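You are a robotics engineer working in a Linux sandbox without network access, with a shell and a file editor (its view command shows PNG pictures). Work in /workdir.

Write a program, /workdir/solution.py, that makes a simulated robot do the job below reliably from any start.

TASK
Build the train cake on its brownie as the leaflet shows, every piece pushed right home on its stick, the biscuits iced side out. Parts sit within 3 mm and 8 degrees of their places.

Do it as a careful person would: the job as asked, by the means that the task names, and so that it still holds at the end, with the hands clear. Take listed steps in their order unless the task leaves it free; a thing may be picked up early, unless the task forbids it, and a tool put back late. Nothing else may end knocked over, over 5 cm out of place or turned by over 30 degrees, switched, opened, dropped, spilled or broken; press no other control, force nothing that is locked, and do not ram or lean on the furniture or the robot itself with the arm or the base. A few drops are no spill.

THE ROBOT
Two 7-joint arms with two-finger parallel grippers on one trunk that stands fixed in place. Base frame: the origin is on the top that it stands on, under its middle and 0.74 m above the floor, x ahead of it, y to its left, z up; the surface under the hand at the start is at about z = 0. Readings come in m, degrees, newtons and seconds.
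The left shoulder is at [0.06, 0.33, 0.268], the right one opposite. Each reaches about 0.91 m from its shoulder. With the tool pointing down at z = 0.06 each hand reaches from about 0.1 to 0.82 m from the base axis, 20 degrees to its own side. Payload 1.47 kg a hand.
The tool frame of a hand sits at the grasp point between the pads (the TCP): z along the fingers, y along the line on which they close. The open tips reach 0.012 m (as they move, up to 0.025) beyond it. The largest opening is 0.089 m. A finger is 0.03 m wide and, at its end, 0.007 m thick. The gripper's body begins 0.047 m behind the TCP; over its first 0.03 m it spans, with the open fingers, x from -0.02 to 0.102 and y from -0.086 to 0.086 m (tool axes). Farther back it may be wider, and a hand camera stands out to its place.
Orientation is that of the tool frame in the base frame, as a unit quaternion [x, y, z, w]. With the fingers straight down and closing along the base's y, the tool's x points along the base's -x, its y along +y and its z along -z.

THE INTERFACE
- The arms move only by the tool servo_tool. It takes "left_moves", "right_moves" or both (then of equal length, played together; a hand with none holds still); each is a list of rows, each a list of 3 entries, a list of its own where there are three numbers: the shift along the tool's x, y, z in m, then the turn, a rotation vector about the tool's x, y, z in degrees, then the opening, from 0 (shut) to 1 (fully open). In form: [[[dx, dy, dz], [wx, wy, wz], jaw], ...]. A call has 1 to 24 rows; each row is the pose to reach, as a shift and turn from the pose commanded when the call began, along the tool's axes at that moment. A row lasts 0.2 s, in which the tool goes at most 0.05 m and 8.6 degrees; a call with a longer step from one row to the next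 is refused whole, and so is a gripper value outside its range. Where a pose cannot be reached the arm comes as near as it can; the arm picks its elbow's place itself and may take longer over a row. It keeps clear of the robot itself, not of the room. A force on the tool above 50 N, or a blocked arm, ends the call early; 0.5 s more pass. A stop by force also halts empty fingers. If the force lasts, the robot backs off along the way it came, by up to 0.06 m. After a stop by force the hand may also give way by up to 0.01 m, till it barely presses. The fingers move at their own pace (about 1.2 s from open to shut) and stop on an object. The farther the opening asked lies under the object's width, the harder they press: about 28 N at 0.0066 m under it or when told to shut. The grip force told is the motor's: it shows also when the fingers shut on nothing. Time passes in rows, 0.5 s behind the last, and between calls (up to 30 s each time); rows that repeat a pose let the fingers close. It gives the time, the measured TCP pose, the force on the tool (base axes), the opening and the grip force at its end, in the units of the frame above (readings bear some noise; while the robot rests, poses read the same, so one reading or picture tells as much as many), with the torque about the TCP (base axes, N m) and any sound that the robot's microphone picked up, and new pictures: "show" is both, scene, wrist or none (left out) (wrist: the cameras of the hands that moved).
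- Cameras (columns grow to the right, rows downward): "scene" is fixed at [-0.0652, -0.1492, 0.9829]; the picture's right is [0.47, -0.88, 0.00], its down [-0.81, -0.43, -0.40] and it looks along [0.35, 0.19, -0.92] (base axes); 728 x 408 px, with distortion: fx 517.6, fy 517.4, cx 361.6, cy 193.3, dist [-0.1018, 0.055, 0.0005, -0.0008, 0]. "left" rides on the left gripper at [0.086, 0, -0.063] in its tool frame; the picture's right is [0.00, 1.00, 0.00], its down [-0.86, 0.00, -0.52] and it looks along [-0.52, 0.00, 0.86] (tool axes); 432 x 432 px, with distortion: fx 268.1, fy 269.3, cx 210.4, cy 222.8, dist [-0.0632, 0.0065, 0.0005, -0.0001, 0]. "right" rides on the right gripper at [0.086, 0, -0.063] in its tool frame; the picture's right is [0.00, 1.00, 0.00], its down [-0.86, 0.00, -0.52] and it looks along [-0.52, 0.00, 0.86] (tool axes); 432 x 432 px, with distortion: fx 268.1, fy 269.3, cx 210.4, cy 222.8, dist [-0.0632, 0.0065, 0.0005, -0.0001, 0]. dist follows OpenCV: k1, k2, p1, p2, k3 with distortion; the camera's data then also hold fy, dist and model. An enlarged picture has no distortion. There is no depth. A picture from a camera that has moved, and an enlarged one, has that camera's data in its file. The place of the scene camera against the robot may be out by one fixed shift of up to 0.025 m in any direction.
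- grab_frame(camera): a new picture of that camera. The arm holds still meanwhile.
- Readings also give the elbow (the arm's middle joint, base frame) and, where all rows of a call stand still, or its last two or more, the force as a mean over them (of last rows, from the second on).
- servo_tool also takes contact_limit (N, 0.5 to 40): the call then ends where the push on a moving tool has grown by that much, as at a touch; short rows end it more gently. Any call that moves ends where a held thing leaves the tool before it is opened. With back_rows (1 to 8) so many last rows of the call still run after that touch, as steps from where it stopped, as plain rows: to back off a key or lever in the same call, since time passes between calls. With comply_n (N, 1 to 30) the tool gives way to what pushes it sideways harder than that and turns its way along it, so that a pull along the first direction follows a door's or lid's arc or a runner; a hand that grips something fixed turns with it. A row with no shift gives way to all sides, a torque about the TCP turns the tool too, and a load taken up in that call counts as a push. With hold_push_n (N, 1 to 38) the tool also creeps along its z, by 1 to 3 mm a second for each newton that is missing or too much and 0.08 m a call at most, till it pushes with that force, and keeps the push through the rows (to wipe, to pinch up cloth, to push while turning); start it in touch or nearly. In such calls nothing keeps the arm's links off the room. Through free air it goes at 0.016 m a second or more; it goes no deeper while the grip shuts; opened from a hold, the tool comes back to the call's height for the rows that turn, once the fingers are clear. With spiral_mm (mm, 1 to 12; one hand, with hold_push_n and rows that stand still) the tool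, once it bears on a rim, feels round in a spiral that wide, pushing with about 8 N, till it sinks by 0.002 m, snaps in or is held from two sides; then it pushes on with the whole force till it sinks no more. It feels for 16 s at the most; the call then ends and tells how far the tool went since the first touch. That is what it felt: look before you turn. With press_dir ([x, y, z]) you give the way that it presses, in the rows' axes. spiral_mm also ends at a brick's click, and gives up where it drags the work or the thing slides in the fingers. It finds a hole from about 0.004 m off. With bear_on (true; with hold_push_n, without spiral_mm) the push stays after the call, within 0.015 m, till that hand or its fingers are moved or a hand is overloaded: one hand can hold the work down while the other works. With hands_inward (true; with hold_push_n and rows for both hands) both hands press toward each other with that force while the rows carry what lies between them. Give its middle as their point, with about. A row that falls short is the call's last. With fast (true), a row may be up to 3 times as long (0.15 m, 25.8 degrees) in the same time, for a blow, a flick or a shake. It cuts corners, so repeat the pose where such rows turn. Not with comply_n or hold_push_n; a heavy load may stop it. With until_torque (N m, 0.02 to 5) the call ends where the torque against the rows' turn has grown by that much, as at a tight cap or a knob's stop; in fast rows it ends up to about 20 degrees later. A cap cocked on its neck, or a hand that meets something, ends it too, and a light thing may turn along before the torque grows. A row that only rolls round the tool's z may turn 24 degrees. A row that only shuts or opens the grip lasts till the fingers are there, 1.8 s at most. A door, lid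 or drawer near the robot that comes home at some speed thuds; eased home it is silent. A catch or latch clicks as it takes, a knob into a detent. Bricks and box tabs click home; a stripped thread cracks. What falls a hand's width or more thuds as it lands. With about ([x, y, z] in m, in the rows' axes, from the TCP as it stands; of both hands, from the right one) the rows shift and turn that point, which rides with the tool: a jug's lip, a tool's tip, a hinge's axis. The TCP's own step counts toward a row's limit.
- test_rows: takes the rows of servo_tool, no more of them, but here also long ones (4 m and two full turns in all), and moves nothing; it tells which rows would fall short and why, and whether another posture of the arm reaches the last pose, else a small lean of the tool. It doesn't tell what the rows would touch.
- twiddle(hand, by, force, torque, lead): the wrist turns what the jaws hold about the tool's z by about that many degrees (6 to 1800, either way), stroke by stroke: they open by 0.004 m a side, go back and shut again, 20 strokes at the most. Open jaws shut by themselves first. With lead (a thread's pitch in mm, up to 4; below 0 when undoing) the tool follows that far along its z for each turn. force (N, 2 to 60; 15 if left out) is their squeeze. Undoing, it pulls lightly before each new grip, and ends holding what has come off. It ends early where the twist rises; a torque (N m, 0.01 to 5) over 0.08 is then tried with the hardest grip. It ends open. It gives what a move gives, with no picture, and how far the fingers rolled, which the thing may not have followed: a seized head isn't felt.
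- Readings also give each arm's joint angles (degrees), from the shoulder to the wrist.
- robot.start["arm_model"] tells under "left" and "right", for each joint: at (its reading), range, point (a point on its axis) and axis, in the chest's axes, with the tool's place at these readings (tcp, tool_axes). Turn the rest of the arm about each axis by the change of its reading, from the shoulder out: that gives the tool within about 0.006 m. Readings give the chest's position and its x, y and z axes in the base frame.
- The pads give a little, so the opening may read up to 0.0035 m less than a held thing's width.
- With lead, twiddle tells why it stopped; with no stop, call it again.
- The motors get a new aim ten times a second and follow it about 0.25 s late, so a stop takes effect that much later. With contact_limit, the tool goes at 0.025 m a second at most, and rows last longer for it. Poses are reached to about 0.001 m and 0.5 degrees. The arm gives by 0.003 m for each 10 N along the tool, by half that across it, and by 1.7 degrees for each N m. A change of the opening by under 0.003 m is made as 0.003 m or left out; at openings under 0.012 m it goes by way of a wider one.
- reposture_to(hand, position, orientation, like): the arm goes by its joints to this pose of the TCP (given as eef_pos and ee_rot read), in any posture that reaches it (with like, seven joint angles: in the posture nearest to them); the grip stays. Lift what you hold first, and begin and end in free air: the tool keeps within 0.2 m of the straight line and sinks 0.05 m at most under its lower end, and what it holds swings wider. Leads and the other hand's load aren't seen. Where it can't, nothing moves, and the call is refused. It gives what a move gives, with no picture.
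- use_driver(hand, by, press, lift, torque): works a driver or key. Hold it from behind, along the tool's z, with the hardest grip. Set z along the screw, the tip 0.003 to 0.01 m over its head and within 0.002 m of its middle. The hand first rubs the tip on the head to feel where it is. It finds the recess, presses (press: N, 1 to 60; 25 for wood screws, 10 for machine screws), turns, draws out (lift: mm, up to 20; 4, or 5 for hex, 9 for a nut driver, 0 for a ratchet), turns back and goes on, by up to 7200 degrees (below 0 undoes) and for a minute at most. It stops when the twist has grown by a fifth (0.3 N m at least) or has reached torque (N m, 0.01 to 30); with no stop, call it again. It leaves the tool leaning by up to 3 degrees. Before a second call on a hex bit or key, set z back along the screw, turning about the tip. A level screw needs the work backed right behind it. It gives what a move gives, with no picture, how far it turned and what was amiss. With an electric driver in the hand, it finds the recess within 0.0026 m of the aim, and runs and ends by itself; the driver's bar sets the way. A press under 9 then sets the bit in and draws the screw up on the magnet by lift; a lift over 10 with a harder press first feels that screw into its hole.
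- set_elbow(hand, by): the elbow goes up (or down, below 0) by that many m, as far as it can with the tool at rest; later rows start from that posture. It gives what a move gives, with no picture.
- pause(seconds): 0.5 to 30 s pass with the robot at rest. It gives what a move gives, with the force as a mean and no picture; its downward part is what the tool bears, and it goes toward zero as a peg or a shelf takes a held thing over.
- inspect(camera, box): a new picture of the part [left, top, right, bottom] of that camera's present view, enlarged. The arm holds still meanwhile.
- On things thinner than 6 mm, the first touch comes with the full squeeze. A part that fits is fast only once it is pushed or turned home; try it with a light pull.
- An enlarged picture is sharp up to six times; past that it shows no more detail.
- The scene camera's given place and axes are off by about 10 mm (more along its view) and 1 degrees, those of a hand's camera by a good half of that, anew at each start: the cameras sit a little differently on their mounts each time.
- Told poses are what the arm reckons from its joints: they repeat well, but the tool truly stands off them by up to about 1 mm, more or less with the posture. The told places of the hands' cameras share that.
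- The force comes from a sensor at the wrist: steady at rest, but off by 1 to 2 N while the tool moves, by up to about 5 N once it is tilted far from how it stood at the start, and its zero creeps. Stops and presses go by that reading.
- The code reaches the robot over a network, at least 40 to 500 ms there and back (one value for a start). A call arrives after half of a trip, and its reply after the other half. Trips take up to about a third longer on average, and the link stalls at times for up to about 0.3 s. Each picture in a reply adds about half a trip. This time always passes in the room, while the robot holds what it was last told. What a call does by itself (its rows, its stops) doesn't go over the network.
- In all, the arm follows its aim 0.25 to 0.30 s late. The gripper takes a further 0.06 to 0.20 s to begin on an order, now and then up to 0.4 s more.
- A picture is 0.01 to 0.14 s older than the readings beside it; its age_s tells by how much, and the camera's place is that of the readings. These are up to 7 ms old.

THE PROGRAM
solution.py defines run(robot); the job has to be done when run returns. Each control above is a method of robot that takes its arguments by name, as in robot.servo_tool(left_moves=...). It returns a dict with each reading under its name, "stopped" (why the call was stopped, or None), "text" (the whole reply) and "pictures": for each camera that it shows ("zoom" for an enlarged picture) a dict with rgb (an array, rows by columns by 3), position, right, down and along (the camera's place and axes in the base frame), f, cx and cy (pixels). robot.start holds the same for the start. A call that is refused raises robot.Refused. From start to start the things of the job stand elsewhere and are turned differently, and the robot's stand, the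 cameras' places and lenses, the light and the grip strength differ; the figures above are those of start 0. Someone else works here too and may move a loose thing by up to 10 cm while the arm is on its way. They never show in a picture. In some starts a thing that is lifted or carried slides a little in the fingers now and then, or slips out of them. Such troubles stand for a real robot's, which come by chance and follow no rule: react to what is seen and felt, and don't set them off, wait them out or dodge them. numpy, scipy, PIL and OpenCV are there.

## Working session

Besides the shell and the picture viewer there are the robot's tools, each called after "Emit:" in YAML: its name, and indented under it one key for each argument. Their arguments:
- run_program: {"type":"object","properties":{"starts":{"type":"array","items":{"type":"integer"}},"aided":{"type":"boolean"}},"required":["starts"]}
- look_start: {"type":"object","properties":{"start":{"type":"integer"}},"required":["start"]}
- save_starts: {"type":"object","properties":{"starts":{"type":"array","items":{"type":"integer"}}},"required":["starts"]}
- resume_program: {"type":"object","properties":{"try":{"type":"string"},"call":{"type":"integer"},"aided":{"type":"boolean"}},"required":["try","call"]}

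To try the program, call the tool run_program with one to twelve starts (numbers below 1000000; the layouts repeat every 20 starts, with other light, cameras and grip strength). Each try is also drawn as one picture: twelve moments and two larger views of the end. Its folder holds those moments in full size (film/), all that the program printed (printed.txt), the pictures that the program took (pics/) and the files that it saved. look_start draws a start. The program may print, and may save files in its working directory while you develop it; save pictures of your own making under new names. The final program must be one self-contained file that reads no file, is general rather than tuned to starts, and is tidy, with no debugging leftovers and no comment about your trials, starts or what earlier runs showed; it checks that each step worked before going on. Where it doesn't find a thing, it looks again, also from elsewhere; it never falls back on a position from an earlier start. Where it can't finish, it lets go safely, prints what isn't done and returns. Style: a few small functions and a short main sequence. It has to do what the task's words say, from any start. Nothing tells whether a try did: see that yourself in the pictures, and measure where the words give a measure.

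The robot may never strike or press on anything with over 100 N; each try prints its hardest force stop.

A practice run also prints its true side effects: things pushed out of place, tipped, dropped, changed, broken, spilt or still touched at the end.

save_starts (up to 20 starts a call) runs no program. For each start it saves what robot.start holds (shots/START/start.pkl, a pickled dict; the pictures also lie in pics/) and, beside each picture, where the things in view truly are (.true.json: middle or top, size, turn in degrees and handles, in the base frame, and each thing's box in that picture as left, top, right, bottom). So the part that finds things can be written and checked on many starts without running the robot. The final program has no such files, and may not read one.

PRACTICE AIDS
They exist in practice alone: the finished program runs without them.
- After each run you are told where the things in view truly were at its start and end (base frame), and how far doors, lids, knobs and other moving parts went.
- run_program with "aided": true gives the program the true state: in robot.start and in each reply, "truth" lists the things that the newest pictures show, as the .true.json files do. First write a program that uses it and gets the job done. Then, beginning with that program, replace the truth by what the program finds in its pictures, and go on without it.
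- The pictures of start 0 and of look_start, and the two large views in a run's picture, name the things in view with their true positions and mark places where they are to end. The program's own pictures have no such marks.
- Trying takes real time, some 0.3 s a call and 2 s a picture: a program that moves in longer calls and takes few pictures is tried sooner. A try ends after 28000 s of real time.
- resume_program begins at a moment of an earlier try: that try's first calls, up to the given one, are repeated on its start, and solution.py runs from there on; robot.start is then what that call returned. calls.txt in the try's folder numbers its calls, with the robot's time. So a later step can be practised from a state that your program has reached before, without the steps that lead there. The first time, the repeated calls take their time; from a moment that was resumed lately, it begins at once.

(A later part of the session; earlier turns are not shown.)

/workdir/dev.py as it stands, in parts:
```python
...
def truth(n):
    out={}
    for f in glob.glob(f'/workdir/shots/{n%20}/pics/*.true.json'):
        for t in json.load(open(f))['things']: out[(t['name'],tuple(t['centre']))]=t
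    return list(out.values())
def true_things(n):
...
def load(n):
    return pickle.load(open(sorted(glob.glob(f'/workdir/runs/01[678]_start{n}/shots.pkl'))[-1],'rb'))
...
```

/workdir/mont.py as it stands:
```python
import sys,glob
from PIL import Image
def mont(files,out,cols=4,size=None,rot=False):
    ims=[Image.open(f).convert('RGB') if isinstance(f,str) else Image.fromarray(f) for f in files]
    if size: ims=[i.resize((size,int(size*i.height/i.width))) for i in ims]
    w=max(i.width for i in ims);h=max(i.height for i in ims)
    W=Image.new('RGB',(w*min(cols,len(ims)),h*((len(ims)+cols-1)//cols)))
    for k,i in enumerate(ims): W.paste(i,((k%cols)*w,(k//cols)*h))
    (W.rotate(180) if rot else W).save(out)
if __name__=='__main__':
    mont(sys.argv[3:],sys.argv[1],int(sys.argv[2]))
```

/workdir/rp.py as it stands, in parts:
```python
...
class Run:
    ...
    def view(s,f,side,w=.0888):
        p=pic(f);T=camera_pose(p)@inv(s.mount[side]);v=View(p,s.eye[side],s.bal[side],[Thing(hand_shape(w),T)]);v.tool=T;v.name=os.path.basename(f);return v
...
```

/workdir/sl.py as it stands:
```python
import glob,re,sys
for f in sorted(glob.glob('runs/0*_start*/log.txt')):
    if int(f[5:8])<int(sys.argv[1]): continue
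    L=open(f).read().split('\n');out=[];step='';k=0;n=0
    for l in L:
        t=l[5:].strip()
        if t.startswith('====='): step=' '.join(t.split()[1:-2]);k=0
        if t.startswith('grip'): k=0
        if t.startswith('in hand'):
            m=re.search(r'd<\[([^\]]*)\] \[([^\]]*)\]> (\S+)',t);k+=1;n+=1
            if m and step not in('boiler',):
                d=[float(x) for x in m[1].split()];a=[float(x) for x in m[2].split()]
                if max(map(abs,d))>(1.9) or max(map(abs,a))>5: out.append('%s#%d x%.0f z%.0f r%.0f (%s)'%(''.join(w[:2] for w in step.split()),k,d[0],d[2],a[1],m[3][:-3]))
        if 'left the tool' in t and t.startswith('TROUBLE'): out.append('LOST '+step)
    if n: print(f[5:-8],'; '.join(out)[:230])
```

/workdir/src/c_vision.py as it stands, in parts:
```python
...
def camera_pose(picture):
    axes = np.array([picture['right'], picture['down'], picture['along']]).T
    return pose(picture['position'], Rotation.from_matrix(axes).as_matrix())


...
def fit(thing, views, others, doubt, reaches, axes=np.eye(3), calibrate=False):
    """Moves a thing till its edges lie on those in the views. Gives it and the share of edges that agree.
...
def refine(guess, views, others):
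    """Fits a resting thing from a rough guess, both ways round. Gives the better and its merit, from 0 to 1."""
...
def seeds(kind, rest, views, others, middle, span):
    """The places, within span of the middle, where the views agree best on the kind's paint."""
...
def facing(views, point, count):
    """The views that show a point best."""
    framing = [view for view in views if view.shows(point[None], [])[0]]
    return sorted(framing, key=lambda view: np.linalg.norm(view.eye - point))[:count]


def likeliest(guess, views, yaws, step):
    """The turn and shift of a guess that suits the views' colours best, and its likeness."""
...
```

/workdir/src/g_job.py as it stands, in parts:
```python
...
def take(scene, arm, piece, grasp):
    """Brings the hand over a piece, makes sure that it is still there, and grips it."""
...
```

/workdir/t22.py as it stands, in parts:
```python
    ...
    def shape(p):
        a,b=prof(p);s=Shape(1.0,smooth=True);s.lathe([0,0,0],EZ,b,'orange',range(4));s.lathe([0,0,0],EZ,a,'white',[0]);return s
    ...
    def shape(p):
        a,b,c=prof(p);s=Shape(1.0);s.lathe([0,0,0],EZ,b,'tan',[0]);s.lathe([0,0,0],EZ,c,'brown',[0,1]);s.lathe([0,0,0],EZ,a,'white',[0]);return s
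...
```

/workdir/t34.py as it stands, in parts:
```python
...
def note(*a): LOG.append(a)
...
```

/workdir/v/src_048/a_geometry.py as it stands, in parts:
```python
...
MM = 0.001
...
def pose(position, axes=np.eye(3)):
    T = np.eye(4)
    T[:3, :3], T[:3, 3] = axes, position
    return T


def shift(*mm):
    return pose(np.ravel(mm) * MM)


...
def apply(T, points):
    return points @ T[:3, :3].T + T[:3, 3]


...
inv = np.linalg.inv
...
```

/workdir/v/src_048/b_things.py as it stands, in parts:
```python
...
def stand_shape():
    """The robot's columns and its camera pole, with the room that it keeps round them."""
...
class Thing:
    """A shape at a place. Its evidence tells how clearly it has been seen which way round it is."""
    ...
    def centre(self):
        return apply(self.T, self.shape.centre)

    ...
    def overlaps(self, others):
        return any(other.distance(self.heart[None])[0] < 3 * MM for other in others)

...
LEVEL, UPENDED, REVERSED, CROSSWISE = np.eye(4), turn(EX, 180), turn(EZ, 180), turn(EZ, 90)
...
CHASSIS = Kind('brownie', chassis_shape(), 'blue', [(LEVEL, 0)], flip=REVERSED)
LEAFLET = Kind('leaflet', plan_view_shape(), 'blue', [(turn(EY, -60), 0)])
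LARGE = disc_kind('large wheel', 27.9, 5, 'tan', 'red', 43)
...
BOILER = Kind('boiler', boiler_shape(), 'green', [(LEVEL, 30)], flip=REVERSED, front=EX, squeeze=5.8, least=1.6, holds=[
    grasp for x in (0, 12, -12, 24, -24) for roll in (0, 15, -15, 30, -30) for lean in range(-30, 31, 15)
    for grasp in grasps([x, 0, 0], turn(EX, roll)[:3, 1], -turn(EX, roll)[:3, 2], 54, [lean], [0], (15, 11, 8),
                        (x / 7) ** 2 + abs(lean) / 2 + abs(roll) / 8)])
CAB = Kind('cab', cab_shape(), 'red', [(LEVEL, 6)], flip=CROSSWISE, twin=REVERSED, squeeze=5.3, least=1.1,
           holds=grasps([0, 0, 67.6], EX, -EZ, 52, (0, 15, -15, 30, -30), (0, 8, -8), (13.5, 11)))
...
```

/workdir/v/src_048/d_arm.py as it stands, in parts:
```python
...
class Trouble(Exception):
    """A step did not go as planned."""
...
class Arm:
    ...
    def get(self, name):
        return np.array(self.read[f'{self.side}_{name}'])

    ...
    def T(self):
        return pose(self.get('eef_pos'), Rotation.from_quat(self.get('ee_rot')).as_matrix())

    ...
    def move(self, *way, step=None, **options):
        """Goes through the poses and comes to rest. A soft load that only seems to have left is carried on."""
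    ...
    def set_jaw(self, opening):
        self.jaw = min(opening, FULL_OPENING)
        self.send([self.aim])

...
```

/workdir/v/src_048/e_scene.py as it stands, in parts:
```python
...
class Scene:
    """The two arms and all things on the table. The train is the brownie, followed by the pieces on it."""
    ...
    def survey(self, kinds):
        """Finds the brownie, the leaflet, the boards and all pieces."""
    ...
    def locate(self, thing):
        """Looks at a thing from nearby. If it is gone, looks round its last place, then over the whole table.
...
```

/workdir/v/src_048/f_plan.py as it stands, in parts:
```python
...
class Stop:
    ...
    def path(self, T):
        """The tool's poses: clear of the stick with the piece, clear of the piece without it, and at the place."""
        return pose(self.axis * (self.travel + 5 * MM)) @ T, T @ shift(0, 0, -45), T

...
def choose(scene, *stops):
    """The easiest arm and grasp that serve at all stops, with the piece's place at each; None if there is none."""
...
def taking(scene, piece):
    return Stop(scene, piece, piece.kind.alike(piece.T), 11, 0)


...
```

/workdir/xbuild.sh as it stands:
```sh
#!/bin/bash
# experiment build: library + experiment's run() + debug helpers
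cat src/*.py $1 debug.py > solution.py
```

```bash
cd /workdir; export OMP_NUM_THREADS=1 OPENBLAS_NUM_THREADS=1; cat > t41.py <<'E'
from rp import *
import dev
r=Run('048_start71');TT=true_things(r.n)
fs=[f for f in r.files if 'zoom' not in f and 'scene' not in f][2:20]
V=[r.view(f,'left' if 'left' in f else 'right') for f in fs]
O=[t for t in TT if t.kind in (CHASSIS,LEAFLET,BOILER,CAB)]+[Thing(stand_shape(),LEVEL)]
O+=[t for t in TT if (t.kind is LARGE or t.kind is None) and t.centre[1]<0]
kind=LARGE
for rest in kind.rests[:1]+kind.rests[3:]:
    G=[]
    for seed in seeds(kind,rest,V,O,(0.38,0),(0.28,0.58)):
        guess, near = Thing(kind.shape, pose(seed - apply(rest, kind.heart)) @ rest, kind), facing(V, seed, 5)
        guess, l0 = likeliest(guess, near, range(0,360,20), kind.shape.radius / 7)
        g,l=likeliest(guess, near, (-10, -5, 0, 5, 10), kind.shape.radius / 25)
        t,m=refine(g,facing(V,g.centre,8),O)
        print(np.round(seed*1e3),len(near),'%.2f %.2f'%(l0,l),np.round(g.centre*1e3),g.T[:3,2],'-> %.2f'%m,np.round(t.centre*1e3),t.T[:3,2],g.overlaps(O))
    print()
E
python t41.py
```

```text
[326. 495.  43.] 5 0.30 0.29 [353. 466.  43.] [-0.09  1.    0.  ] -> 0.12 [350. 468.  43.] [-0.25  0.97  0.03] False
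[246. 555.  43.] 5 0.31 0.32 [259. 544.  43.] [0.26 0.97 0.  ] -> 0.11 [251. 537.  42.] [0.15 0.99 0.01] False
[498. 502.  43.] 4 0.30 0.30 [508. 478.  43.] [0.34 0.94 0.  ] -> 0.08 [507. 462.  36.] [ 0.31  0.95 -0.  ] False
[193. 316.  43.] 5 0.50 0.50 [204. 305.  43.] [-0.77  0.64  0.  ] -> 0.34 [205. 311.  45.] [-0.8   0.6   0.01] False
[359. 402.  43.] 5 0.41 0.45 [362. 385.  43.] [-0.87  0.5   0.  ] -> 0.28 [359. 385.  38.] [-0.93  0.36 -0.04] False
[100. 416.  43.] 5 0.37 0.36 [102. 391.  43.] [-0.5   0.87  0.  ] -> 0.05 [104. 398.  44.] [-0.63  0.78 -0.03] False
[200. 230.  43.] 5 0.50 0.50 [200. 227.  43.] [-1.  0.  0.] -> 0.48 [199. 231.  33.] [-1.    0.01 -0.09] False
[193. -89.  43.] 5 0.53 0.55 [191. -87.  43.] [-1.  0.  0.] -> 0.42 [190. -84.  35.] [-1.    0.03  0.01] False
[658. 177.  43.] 1 0.35 0.36 [651. 161.  43.] [ 0.26 -0.97  0.  ] -> 0.06 [651. 160.  43.] [ 0.25 -0.97  0.  ] False
[ 359. -248.   43.] 5 0.39 0.42 [ 365. -251.   43.] [-1.   -0.09  0.  ] -> 0.24 [ 363. -250.   40.] [-1.   -0.04  0.01] False
[658. 442.  43.] 1 0.37 0.39 [662. 449.  43.] [0.82 0.57 0.  ] -> 0.21 [664. 444.  42.] [0.91 0.4  0.  ] False
[412. 270.  43.] 5 0.21 0.20 [413. 259.  43.] [-0.34  0.94  0.  ] -> 0.19 [420. 264.  39.] [-0.29  0.96  0.03] False

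[312. 522.  32.] 5 0.29 0.30 [319. 497.  32.] [-0.09  1.    0.  ] -> 0.11 [319. 495.  30.] [-0.15  0.99  0.04] False
[505. 542.  32.] 3 0.31 0.31 [512. 513.  32.] [0.34 0.94 0.  ] -> 0.10 [512. 501.  26.] [0.3  0.95 0.01] False
[193. 316.  32.] 5 0.51 0.53 [200. 313.  32.] [-0.98  0.17  0.  ] -> 0.40 [198. 310.  33.] [-0.99  0.07 -0.09] False
[160. 442.  32.] 5 0.32 0.33 [156. 436.  32.] [-0.87  0.5   0.  ] -> 0.16 [166. 430.  38.] [-0.92  0.33  0.24] False
[352. 409.  32.] 5 0.48 0.51 [356. 392.  32.] [-0.82  0.57  0.  ] -> 0.31 [356. 388.  34.] [-0.83  0.55  0.08] False
[193. 230.  32.] 5 0.56 0.56 [199. 230.  32.] [-0.98  0.17  0.  ] -> 0.49 [199. 231.  32.] [-1.   -0.01 -0.1 ] False
[186. -89.  32.] 5 0.53 0.57 [186. -94.  32.] [-0.98 -0.17  0.  ] -> 0.46 [188. -93.  31.] [-1.   -0.04  0.06] False
[658. 157.  32.] 1 0.35 0.36 [658. 149.  32.] [ 0.64 -0.77  0.  ] -> 0.08 [658. 145.  33.] [ 0.63 -0.78  0.  ] False
[412. 270.  32.] 5 0.26 0.26 [412. 264.  32.] [-0.5   0.87  0.  ] -> 0.23 [411. 261.  28.] [-0.58  0.81 -0.01] False
[ 100. -421.   32.] 5 0.29 0.32 [  94. -409.   32.] [-0.98  0.17  0.  ] -> 0.12 [  94. -409.   31.] [-0.97  0.26 -0.02] False
[ 173. -188.   32.] 5 0.50 0.51 [ 196. -171.   32.] [-0.98 -0.17  0.  ] -> 0.38 [ 197. -177.   29.] [-0.92 -0.32  0.22] True
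[658. 455.  32.] 1 0.38 0.38 [669. 461.  32.] [0.87 0.5  0.  ] -> 0.19 [673. 460.  32.] [ 0.93  0.36 -0.01] False
```

```bash
cd /workdir; export OMP_NUM_THREADS=1 OPENBLAS_NUM_THREADS=1; cat > t42.py <<'E'
from rp import *
r=Run('048_start71');TT=true_things(r.n)
fs=[f for f in r.files if 'zoom' not in f and 'scene' not in f][2:20]
V=[r.view(f,'left' if 'left' in f else 'right') for f in fs]
O=[t for t in TT if t.kind in (CHASSIS,LEAFLET,BOILER,CAB)]+[Thing(stand_shape(),LEVEL)]
kind=LARGE;rest=kind.rests[0]
for seed in (np.array([.193,.316,.043]),np.array([.193,-.175,.043])):
  guess, near = Thing(kind.shape, pose(seed - apply(rest, kind.heart)) @ rest, kind), facing(V, seed, 5)
  print([v.name for v in near])
  for yaw in range(120,241,20):
    t=time.time();g,l0=likeliest(guess,near,[yaw],kind.shape.radius/7);g,l=likeliest(g,near,[0],kind.shape.radius/25)
    t1=time.time();f,q=fit(g,near,O,(8,8,3,4,4,15),(5,4,2.5,1.2));t2=time.time();f2,m=refine(g,facing(V,seed,8),O)
    print(yaw,'%.2f %.2f'%(l0,l),np.round(g.centre*1e3),'q %.2f'%q,'m %.2f'%m,np.round(f2.centre*1e3),'%.2f %.2f %.2f'%(t1-t,t2-t1,time.time()-t2))
E
python t42.py; python - <<'E'
from dev import *
for n in range(20): print(n,[(t['name'][:14],round(t['yaw'])) for t in truth(n) if 'board' in t['name'] or 'chassis' in t['name'] or 'leaflet' in t['name']])
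E
```

```text
['027_left.png', '022_left.png', '020_left.png', '025_left.png', '037_right.png']
120 0.43 0.41 [204. 301.  43.] q 0.18 m 0.26 [207. 304.  48.] 0.07 0.10 0.82
140 0.50 0.50 [204. 305.  43.] q 0.19 m 0.34 [206. 310.  45.] 0.02 0.10 0.69
160 0.48 0.47 [199. 309.  43.] q 0.25 m 0.39 [202. 313.  42.] 0.03 0.09 0.69
180 0.48 0.48 [195. 313.  43.] q 0.62 m 0.56 [196. 314.  45.] 0.02 0.09 0.68
200 0.43 0.47 [191. 308.  43.] q 0.60 m 0.56 [196. 314.  45.] 0.02 0.09 0.69
220 0.32 0.35 [184. 306.  43.] q 0.23 m 0.33 [190. 311.  41.] 0.02 0.09 0.69
240 0.22 0.23 [182. 301.  43.] q 0.21 m 0.13 [180. 306.  42.] 0.02 0.09 0.87
['047_right.png', '045_right.png', '040_right.png', '012_left.png', '015_left.png']
120 0.15 0.15 [ 180. -161.   43.] q 0.17 m 0.27 [ 179. -170.   41.] 0.07 0.09 0.64
140 0.27 0.22 [ 204. -186.   43.] q 0.17 m 0.29 [ 208. -181.   48.] 0.02 0.08 0.52
160 0.40 0.41 [ 187. -169.   43.] q 0.40 m 0.57 [ 192. -175.   43.] 0.02 0.08 0.52
180 0.48 0.47 [ 187. -175.   43.] q 0.53 m 0.57 [ 192. -175.   43.] 0.02 0.07 0.56
200 0.51 0.53 [ 189. -179.   43.] q 0.41 m 0.57 [ 192. -175.   43.] 0.02 0.08 0.58
220 0.50 0.52 [ 200. -168.   43.] q 0.29 m 0.42 [ 198. -174.   43.] 0.02 0.09 0.76
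240 0.47 0.48 [ 202. -160.   43.] q 0.16 m 0.27 [ 198. -159.   42.] 0.02 0.09 0.65
0 [('brownie chassi', -89), ('train cake lea', -90), ('second train c', -92), ('first train ca', -94)]
1 [('brownie chassi', -90), ('train cake lea', -88), ('first train ca', -83), ('second train c', -90)]
2 [('brownie chassi', -88), ('train cake lea', -90), ('second train c', -90), ('first train ca', -90)]
3 [('brownie chassi', 96), ('train cake lea', -92), ('second train c', -85), ('first train ca', -90)]
4 [('brownie chassi', -89), ('train cake lea', -92), ('second train c', -91), ('first train ca', -74)]
5 [('brownie chassi', -91), ('train cake lea', -90), ('second train c', -90), ('first train ca', -84)]
6 [('brownie chassi', -88), ('train cake lea', -90), ('second train c', -90), ('first train ca', -94)]
7 [('brownie chassi', -91), ('train cake lea', -88), ('second train c', -90), ('first train ca', -92)]
8 [('brownie chassi', -91), ('train cake lea', -91), ('second train c', -94), ('first train ca', -86)]
9 [('brownie chassi', -96), ('train cake lea', -90), ('first train ca', -97), ('second train c', -96)]
10 [('brownie chassi', -92), ('train cake lea', -88), ('second train c', -87), ('first train ca', -95)]
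11 [('brownie chassi', -91), ('train cake lea', -90), ('second train c', -87), ('first train ca', -90)]
12 [('brownie chassi', -102), ('train cake lea', -90), ('first train ca', -90), ('second train c', -91)]
13 [('brownie chassi', -92), ('train cake lea', -90), ('second train c', -86)]
14 [('brownie chassi', -90), ('train cake lea', -89), ('second train c', -91), ('first train ca', -94)]
15 [('brownie chassi', -88), ('train cake lea', -93), ('first train ca', -90), ('second train c', -86)]
16 [('brownie chassi', -86), ('train cake lea', -94), ('first train ca', -85), ('second train c', -96)]
17 [('brownie chassi', -85), ('train cake lea', -85), ('second train c', -81), ('first train ca', -91)]
18 [('brownie chassi', -86), ('train cake lea', -91), ('first train ca', -90), ('second train c', -86)]
19 [('brownie chassi', -92), ('second train c', -89), ('train cake lea', -89), ('first train ca', -80)]
```

```bash
cd /workdir; export OMP_NUM_THREADS=1 OPENBLAS_NUM_THREADS=1; cat > t43.py <<'E'
from rp import *
ims=[]
for run,p in (('048_start76',[.428,.135,.027]),('048_start67',[.353,.240,.035]),('048_start70',[.288,.09,.035])):
    fs=sorted(glob.glob(f'runs/{run}/pics/*zoom*.png'),key=lambda f:int(os.path.basename(f).split('_')[0]));out=[]
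    for f in fs:
        q=json.load(open(f[:-4]+'.json'));x=apply(inv(camera_pose(q)),np.array(p))
        if int(os.path.basename(f).split('_')[0])>450 and 0<x[2]<.3 and np.hypot(q['cx']+q['f']*x[0]/x[2]-216,q['cy']+q['f']*x[1]/x[2]-216)<70: out.append(f)
    print(run,[os.path.basename(f) for f in out])
    row=[cv2.resize(cv2.imread(f),(432,432)) for f in out[:4]];row+=[np.zeros((432,432,3),np.uint8)]*(4-len(row));ims.append(np.hstack(row))
cv2.imwrite('v/a.jpg',np.vstack(ims))
E
python t43.py
```

```text
048_start76 ['479_zoom.png', '484_zoom.png', '528_zoom.png', '533_zoom.png', '575_zoom.png', '581_zoom.png', '623_zoom.png', '628_zoom.png', '670_zoom.png', '676_zoom.png', '718_zoom.png', '723_zoom.png', '765_zoom.png', '770_zoom.png']
048_start67 ['495_zoom.png', '668_zoom.png', '674_zoom.png', '739_zoom.png', '744_zoom.png', '748_zoom.png', '762_zoom.png', '767_zoom.png', '771_zoom.png', '790_zoom.png', '795_zoom.png', '810_zoom.png', '816_zoom.png', '880_zoom.png', '885_zoom.png', '889_zoom.png', '904_zoom.png', '909_zoom.png', '913_zoom.png', '931_zoom.png', '936_zoom.png', '952_zoom.png', '957_zoom.png', '1021_zoom.png', '1026_zoom.png', '1030_zoom.png', '1045_zoom.png', '1050_zoom.png', '1054_zoom.png', '1072_zoom.png', '1077_zoom.png', '1093_zoom.png', '1098_zoom.png', '1162_zoom.png', '1167_zoom.png', '1171_zoom.png', '1185_zoom.png', '1190_zoom.png', '1195_zoom.png', '1213_zoom.png', '1218_zoom.png', '1233_zoom.png', '1238_zoom.png', '1302_zoom.png', '1307_zoom.png', '1311_zoom.png', '1326_zoom.png', '1331_zoom.png', '1335_zoom.png', '1353_zoom.png', '1358_zoom.png', '1373_zoom.png', '1378_zoom.png', '1442_zoom.png', '1447_zoom.png', '1452_zoom.png', '1466_zoom.png', '1471_zoom.png', '1475_zoom.png']
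048_start70 ['1124_zoom.png', '1129_zoom.png', '1143_zoom.png', '1148_zoom.png', '1212_zoom.png', '1217_zoom.png', '1221_zoom.png', '1236_zoom.png', '1241_zoom.png', '1245_zoom.png', '1263_zoom.png', '1268_zoom.png', '1282_zoom.png', '1288_zoom.png', '1352_zoom.png', '1357_zoom.png', '1361_zoom.png', '1375_zoom.png', '1380_zoom.png', '1384_zoom.png']
```

View /workdir/v/a.jpg

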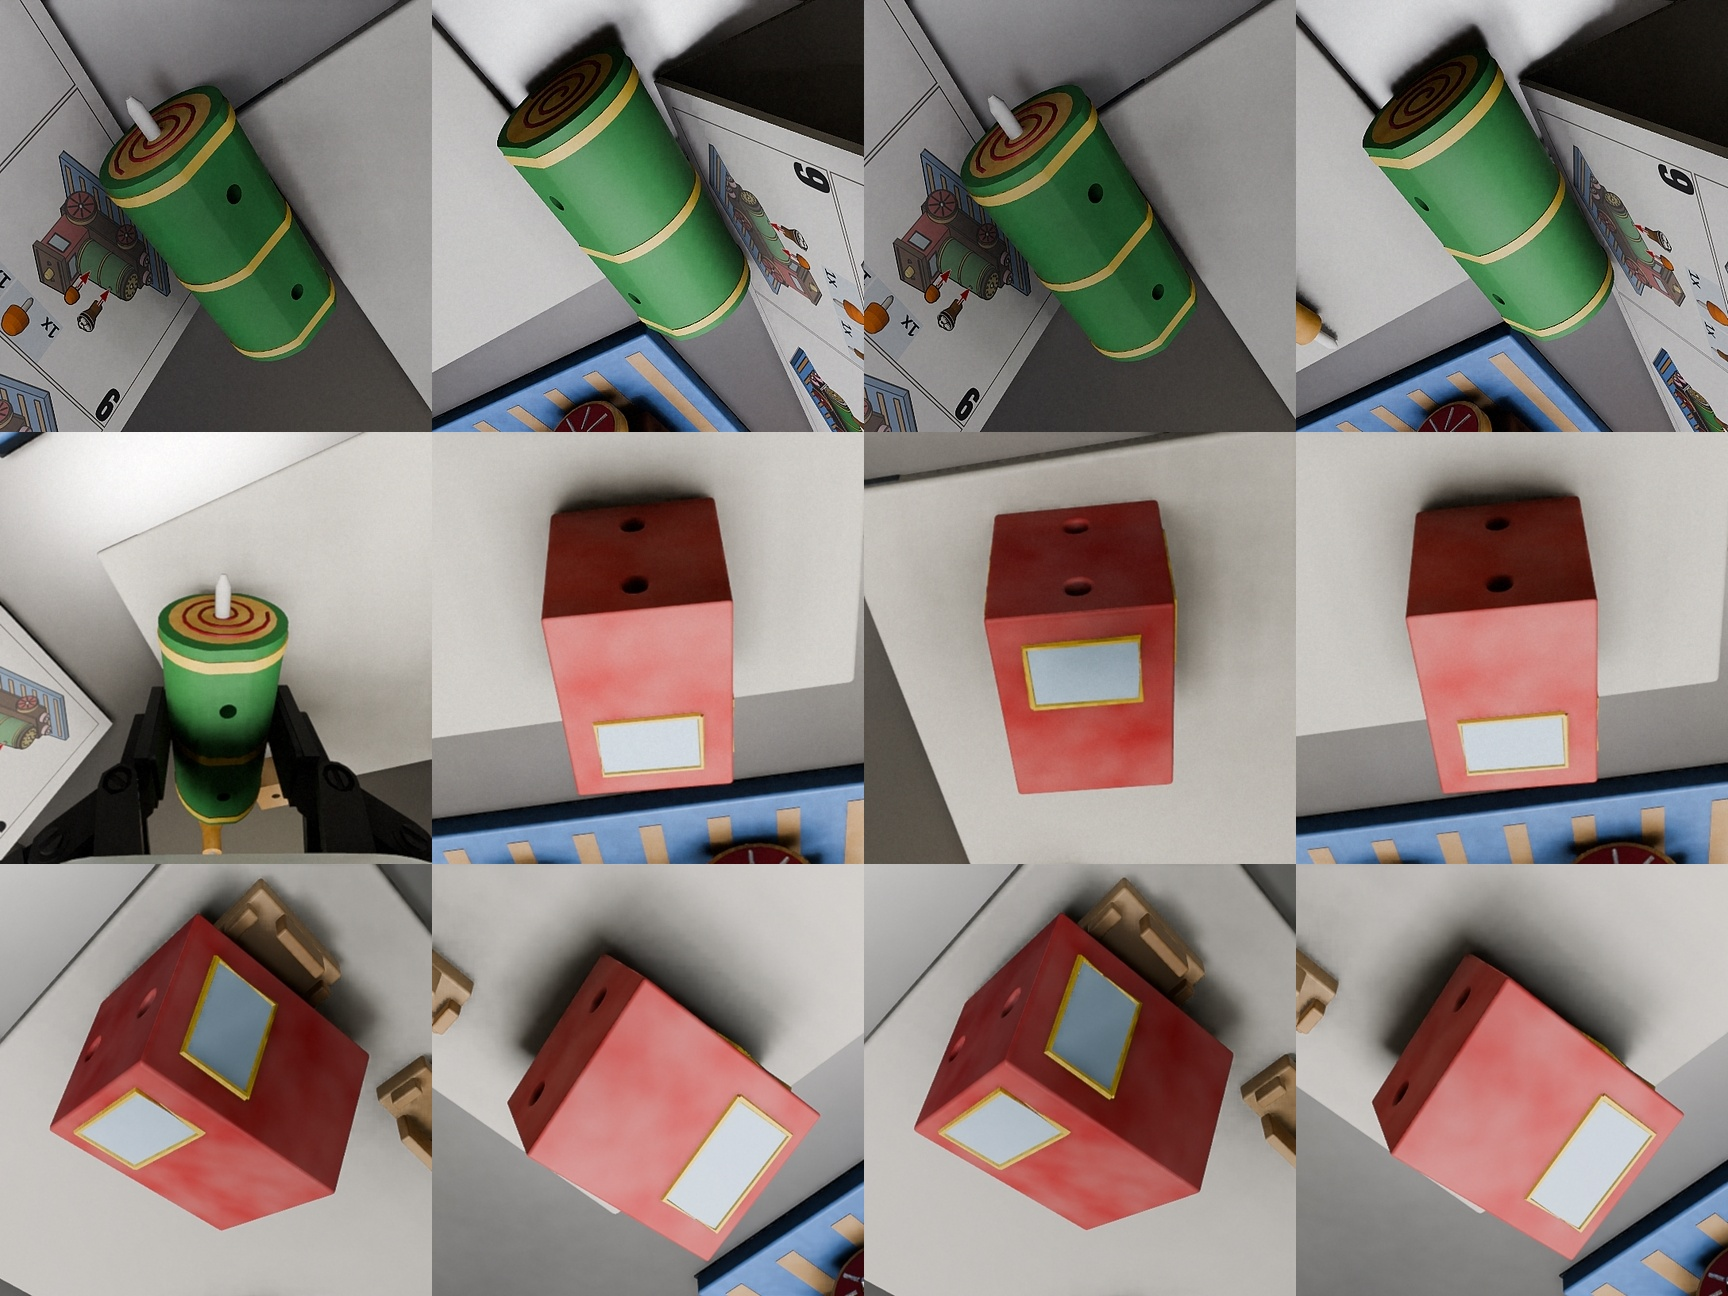

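```bash
cd /workdir
cat > x_grip.py <<'E'

def run(robot):
    import random
    scene = Scene(robot)
    scene.survey([BOILER, CAB, LARGE, LARGE])
    rnd = random.Random(1)
    def sample(arm):
        return '%.1f/%.1f' % (arm.get('opening') * 1e3, arm.get('grasp_force'))
    def trial(arm, piece, width):
        home = arm.aim
        for k in range(5):
            arm.set_jaw(width + 11 * MM)
            arm.move(pose([0, 0, rnd.uniform(0, 1.5) * MM]) @ home @ shift(rnd.uniform(-1.5, 1.5), rnd.uniform(-1, 1), 0))
            t = arm.read['time']; arm.set_jaw(width - UNDER[piece.kind] * MM); out = ['%.1fs %s' % (arm.read['time'] - t, sample(arm))]
            for _ in range(5):
                arm.rest(); out.append(sample(arm))
            note('EXP', piece.kind.name, arm.side, *out)
        arm.set_jaw(width + 11 * MM)
        raise Trouble('next')
    global grip
    grip = trial
    UNDER = {CAB: 6.5, BOILER: 6.8}
    for kind in (CAB, BOILER):
        piece = next(t for t in scene.loose if t.kind is kind)
        scene.locate(piece)
        if plan := choose(scene, taking(scene, piece)):
            piece.T = plan.places[0]
            with contextlib.suppress(Trouble):
                take(scene, plan.arm, piece, plan.grasp)
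E
./xbuild.sh x_grip.py; python -c "import solution" && rm -f log.txt
```

```text
(no output)
```

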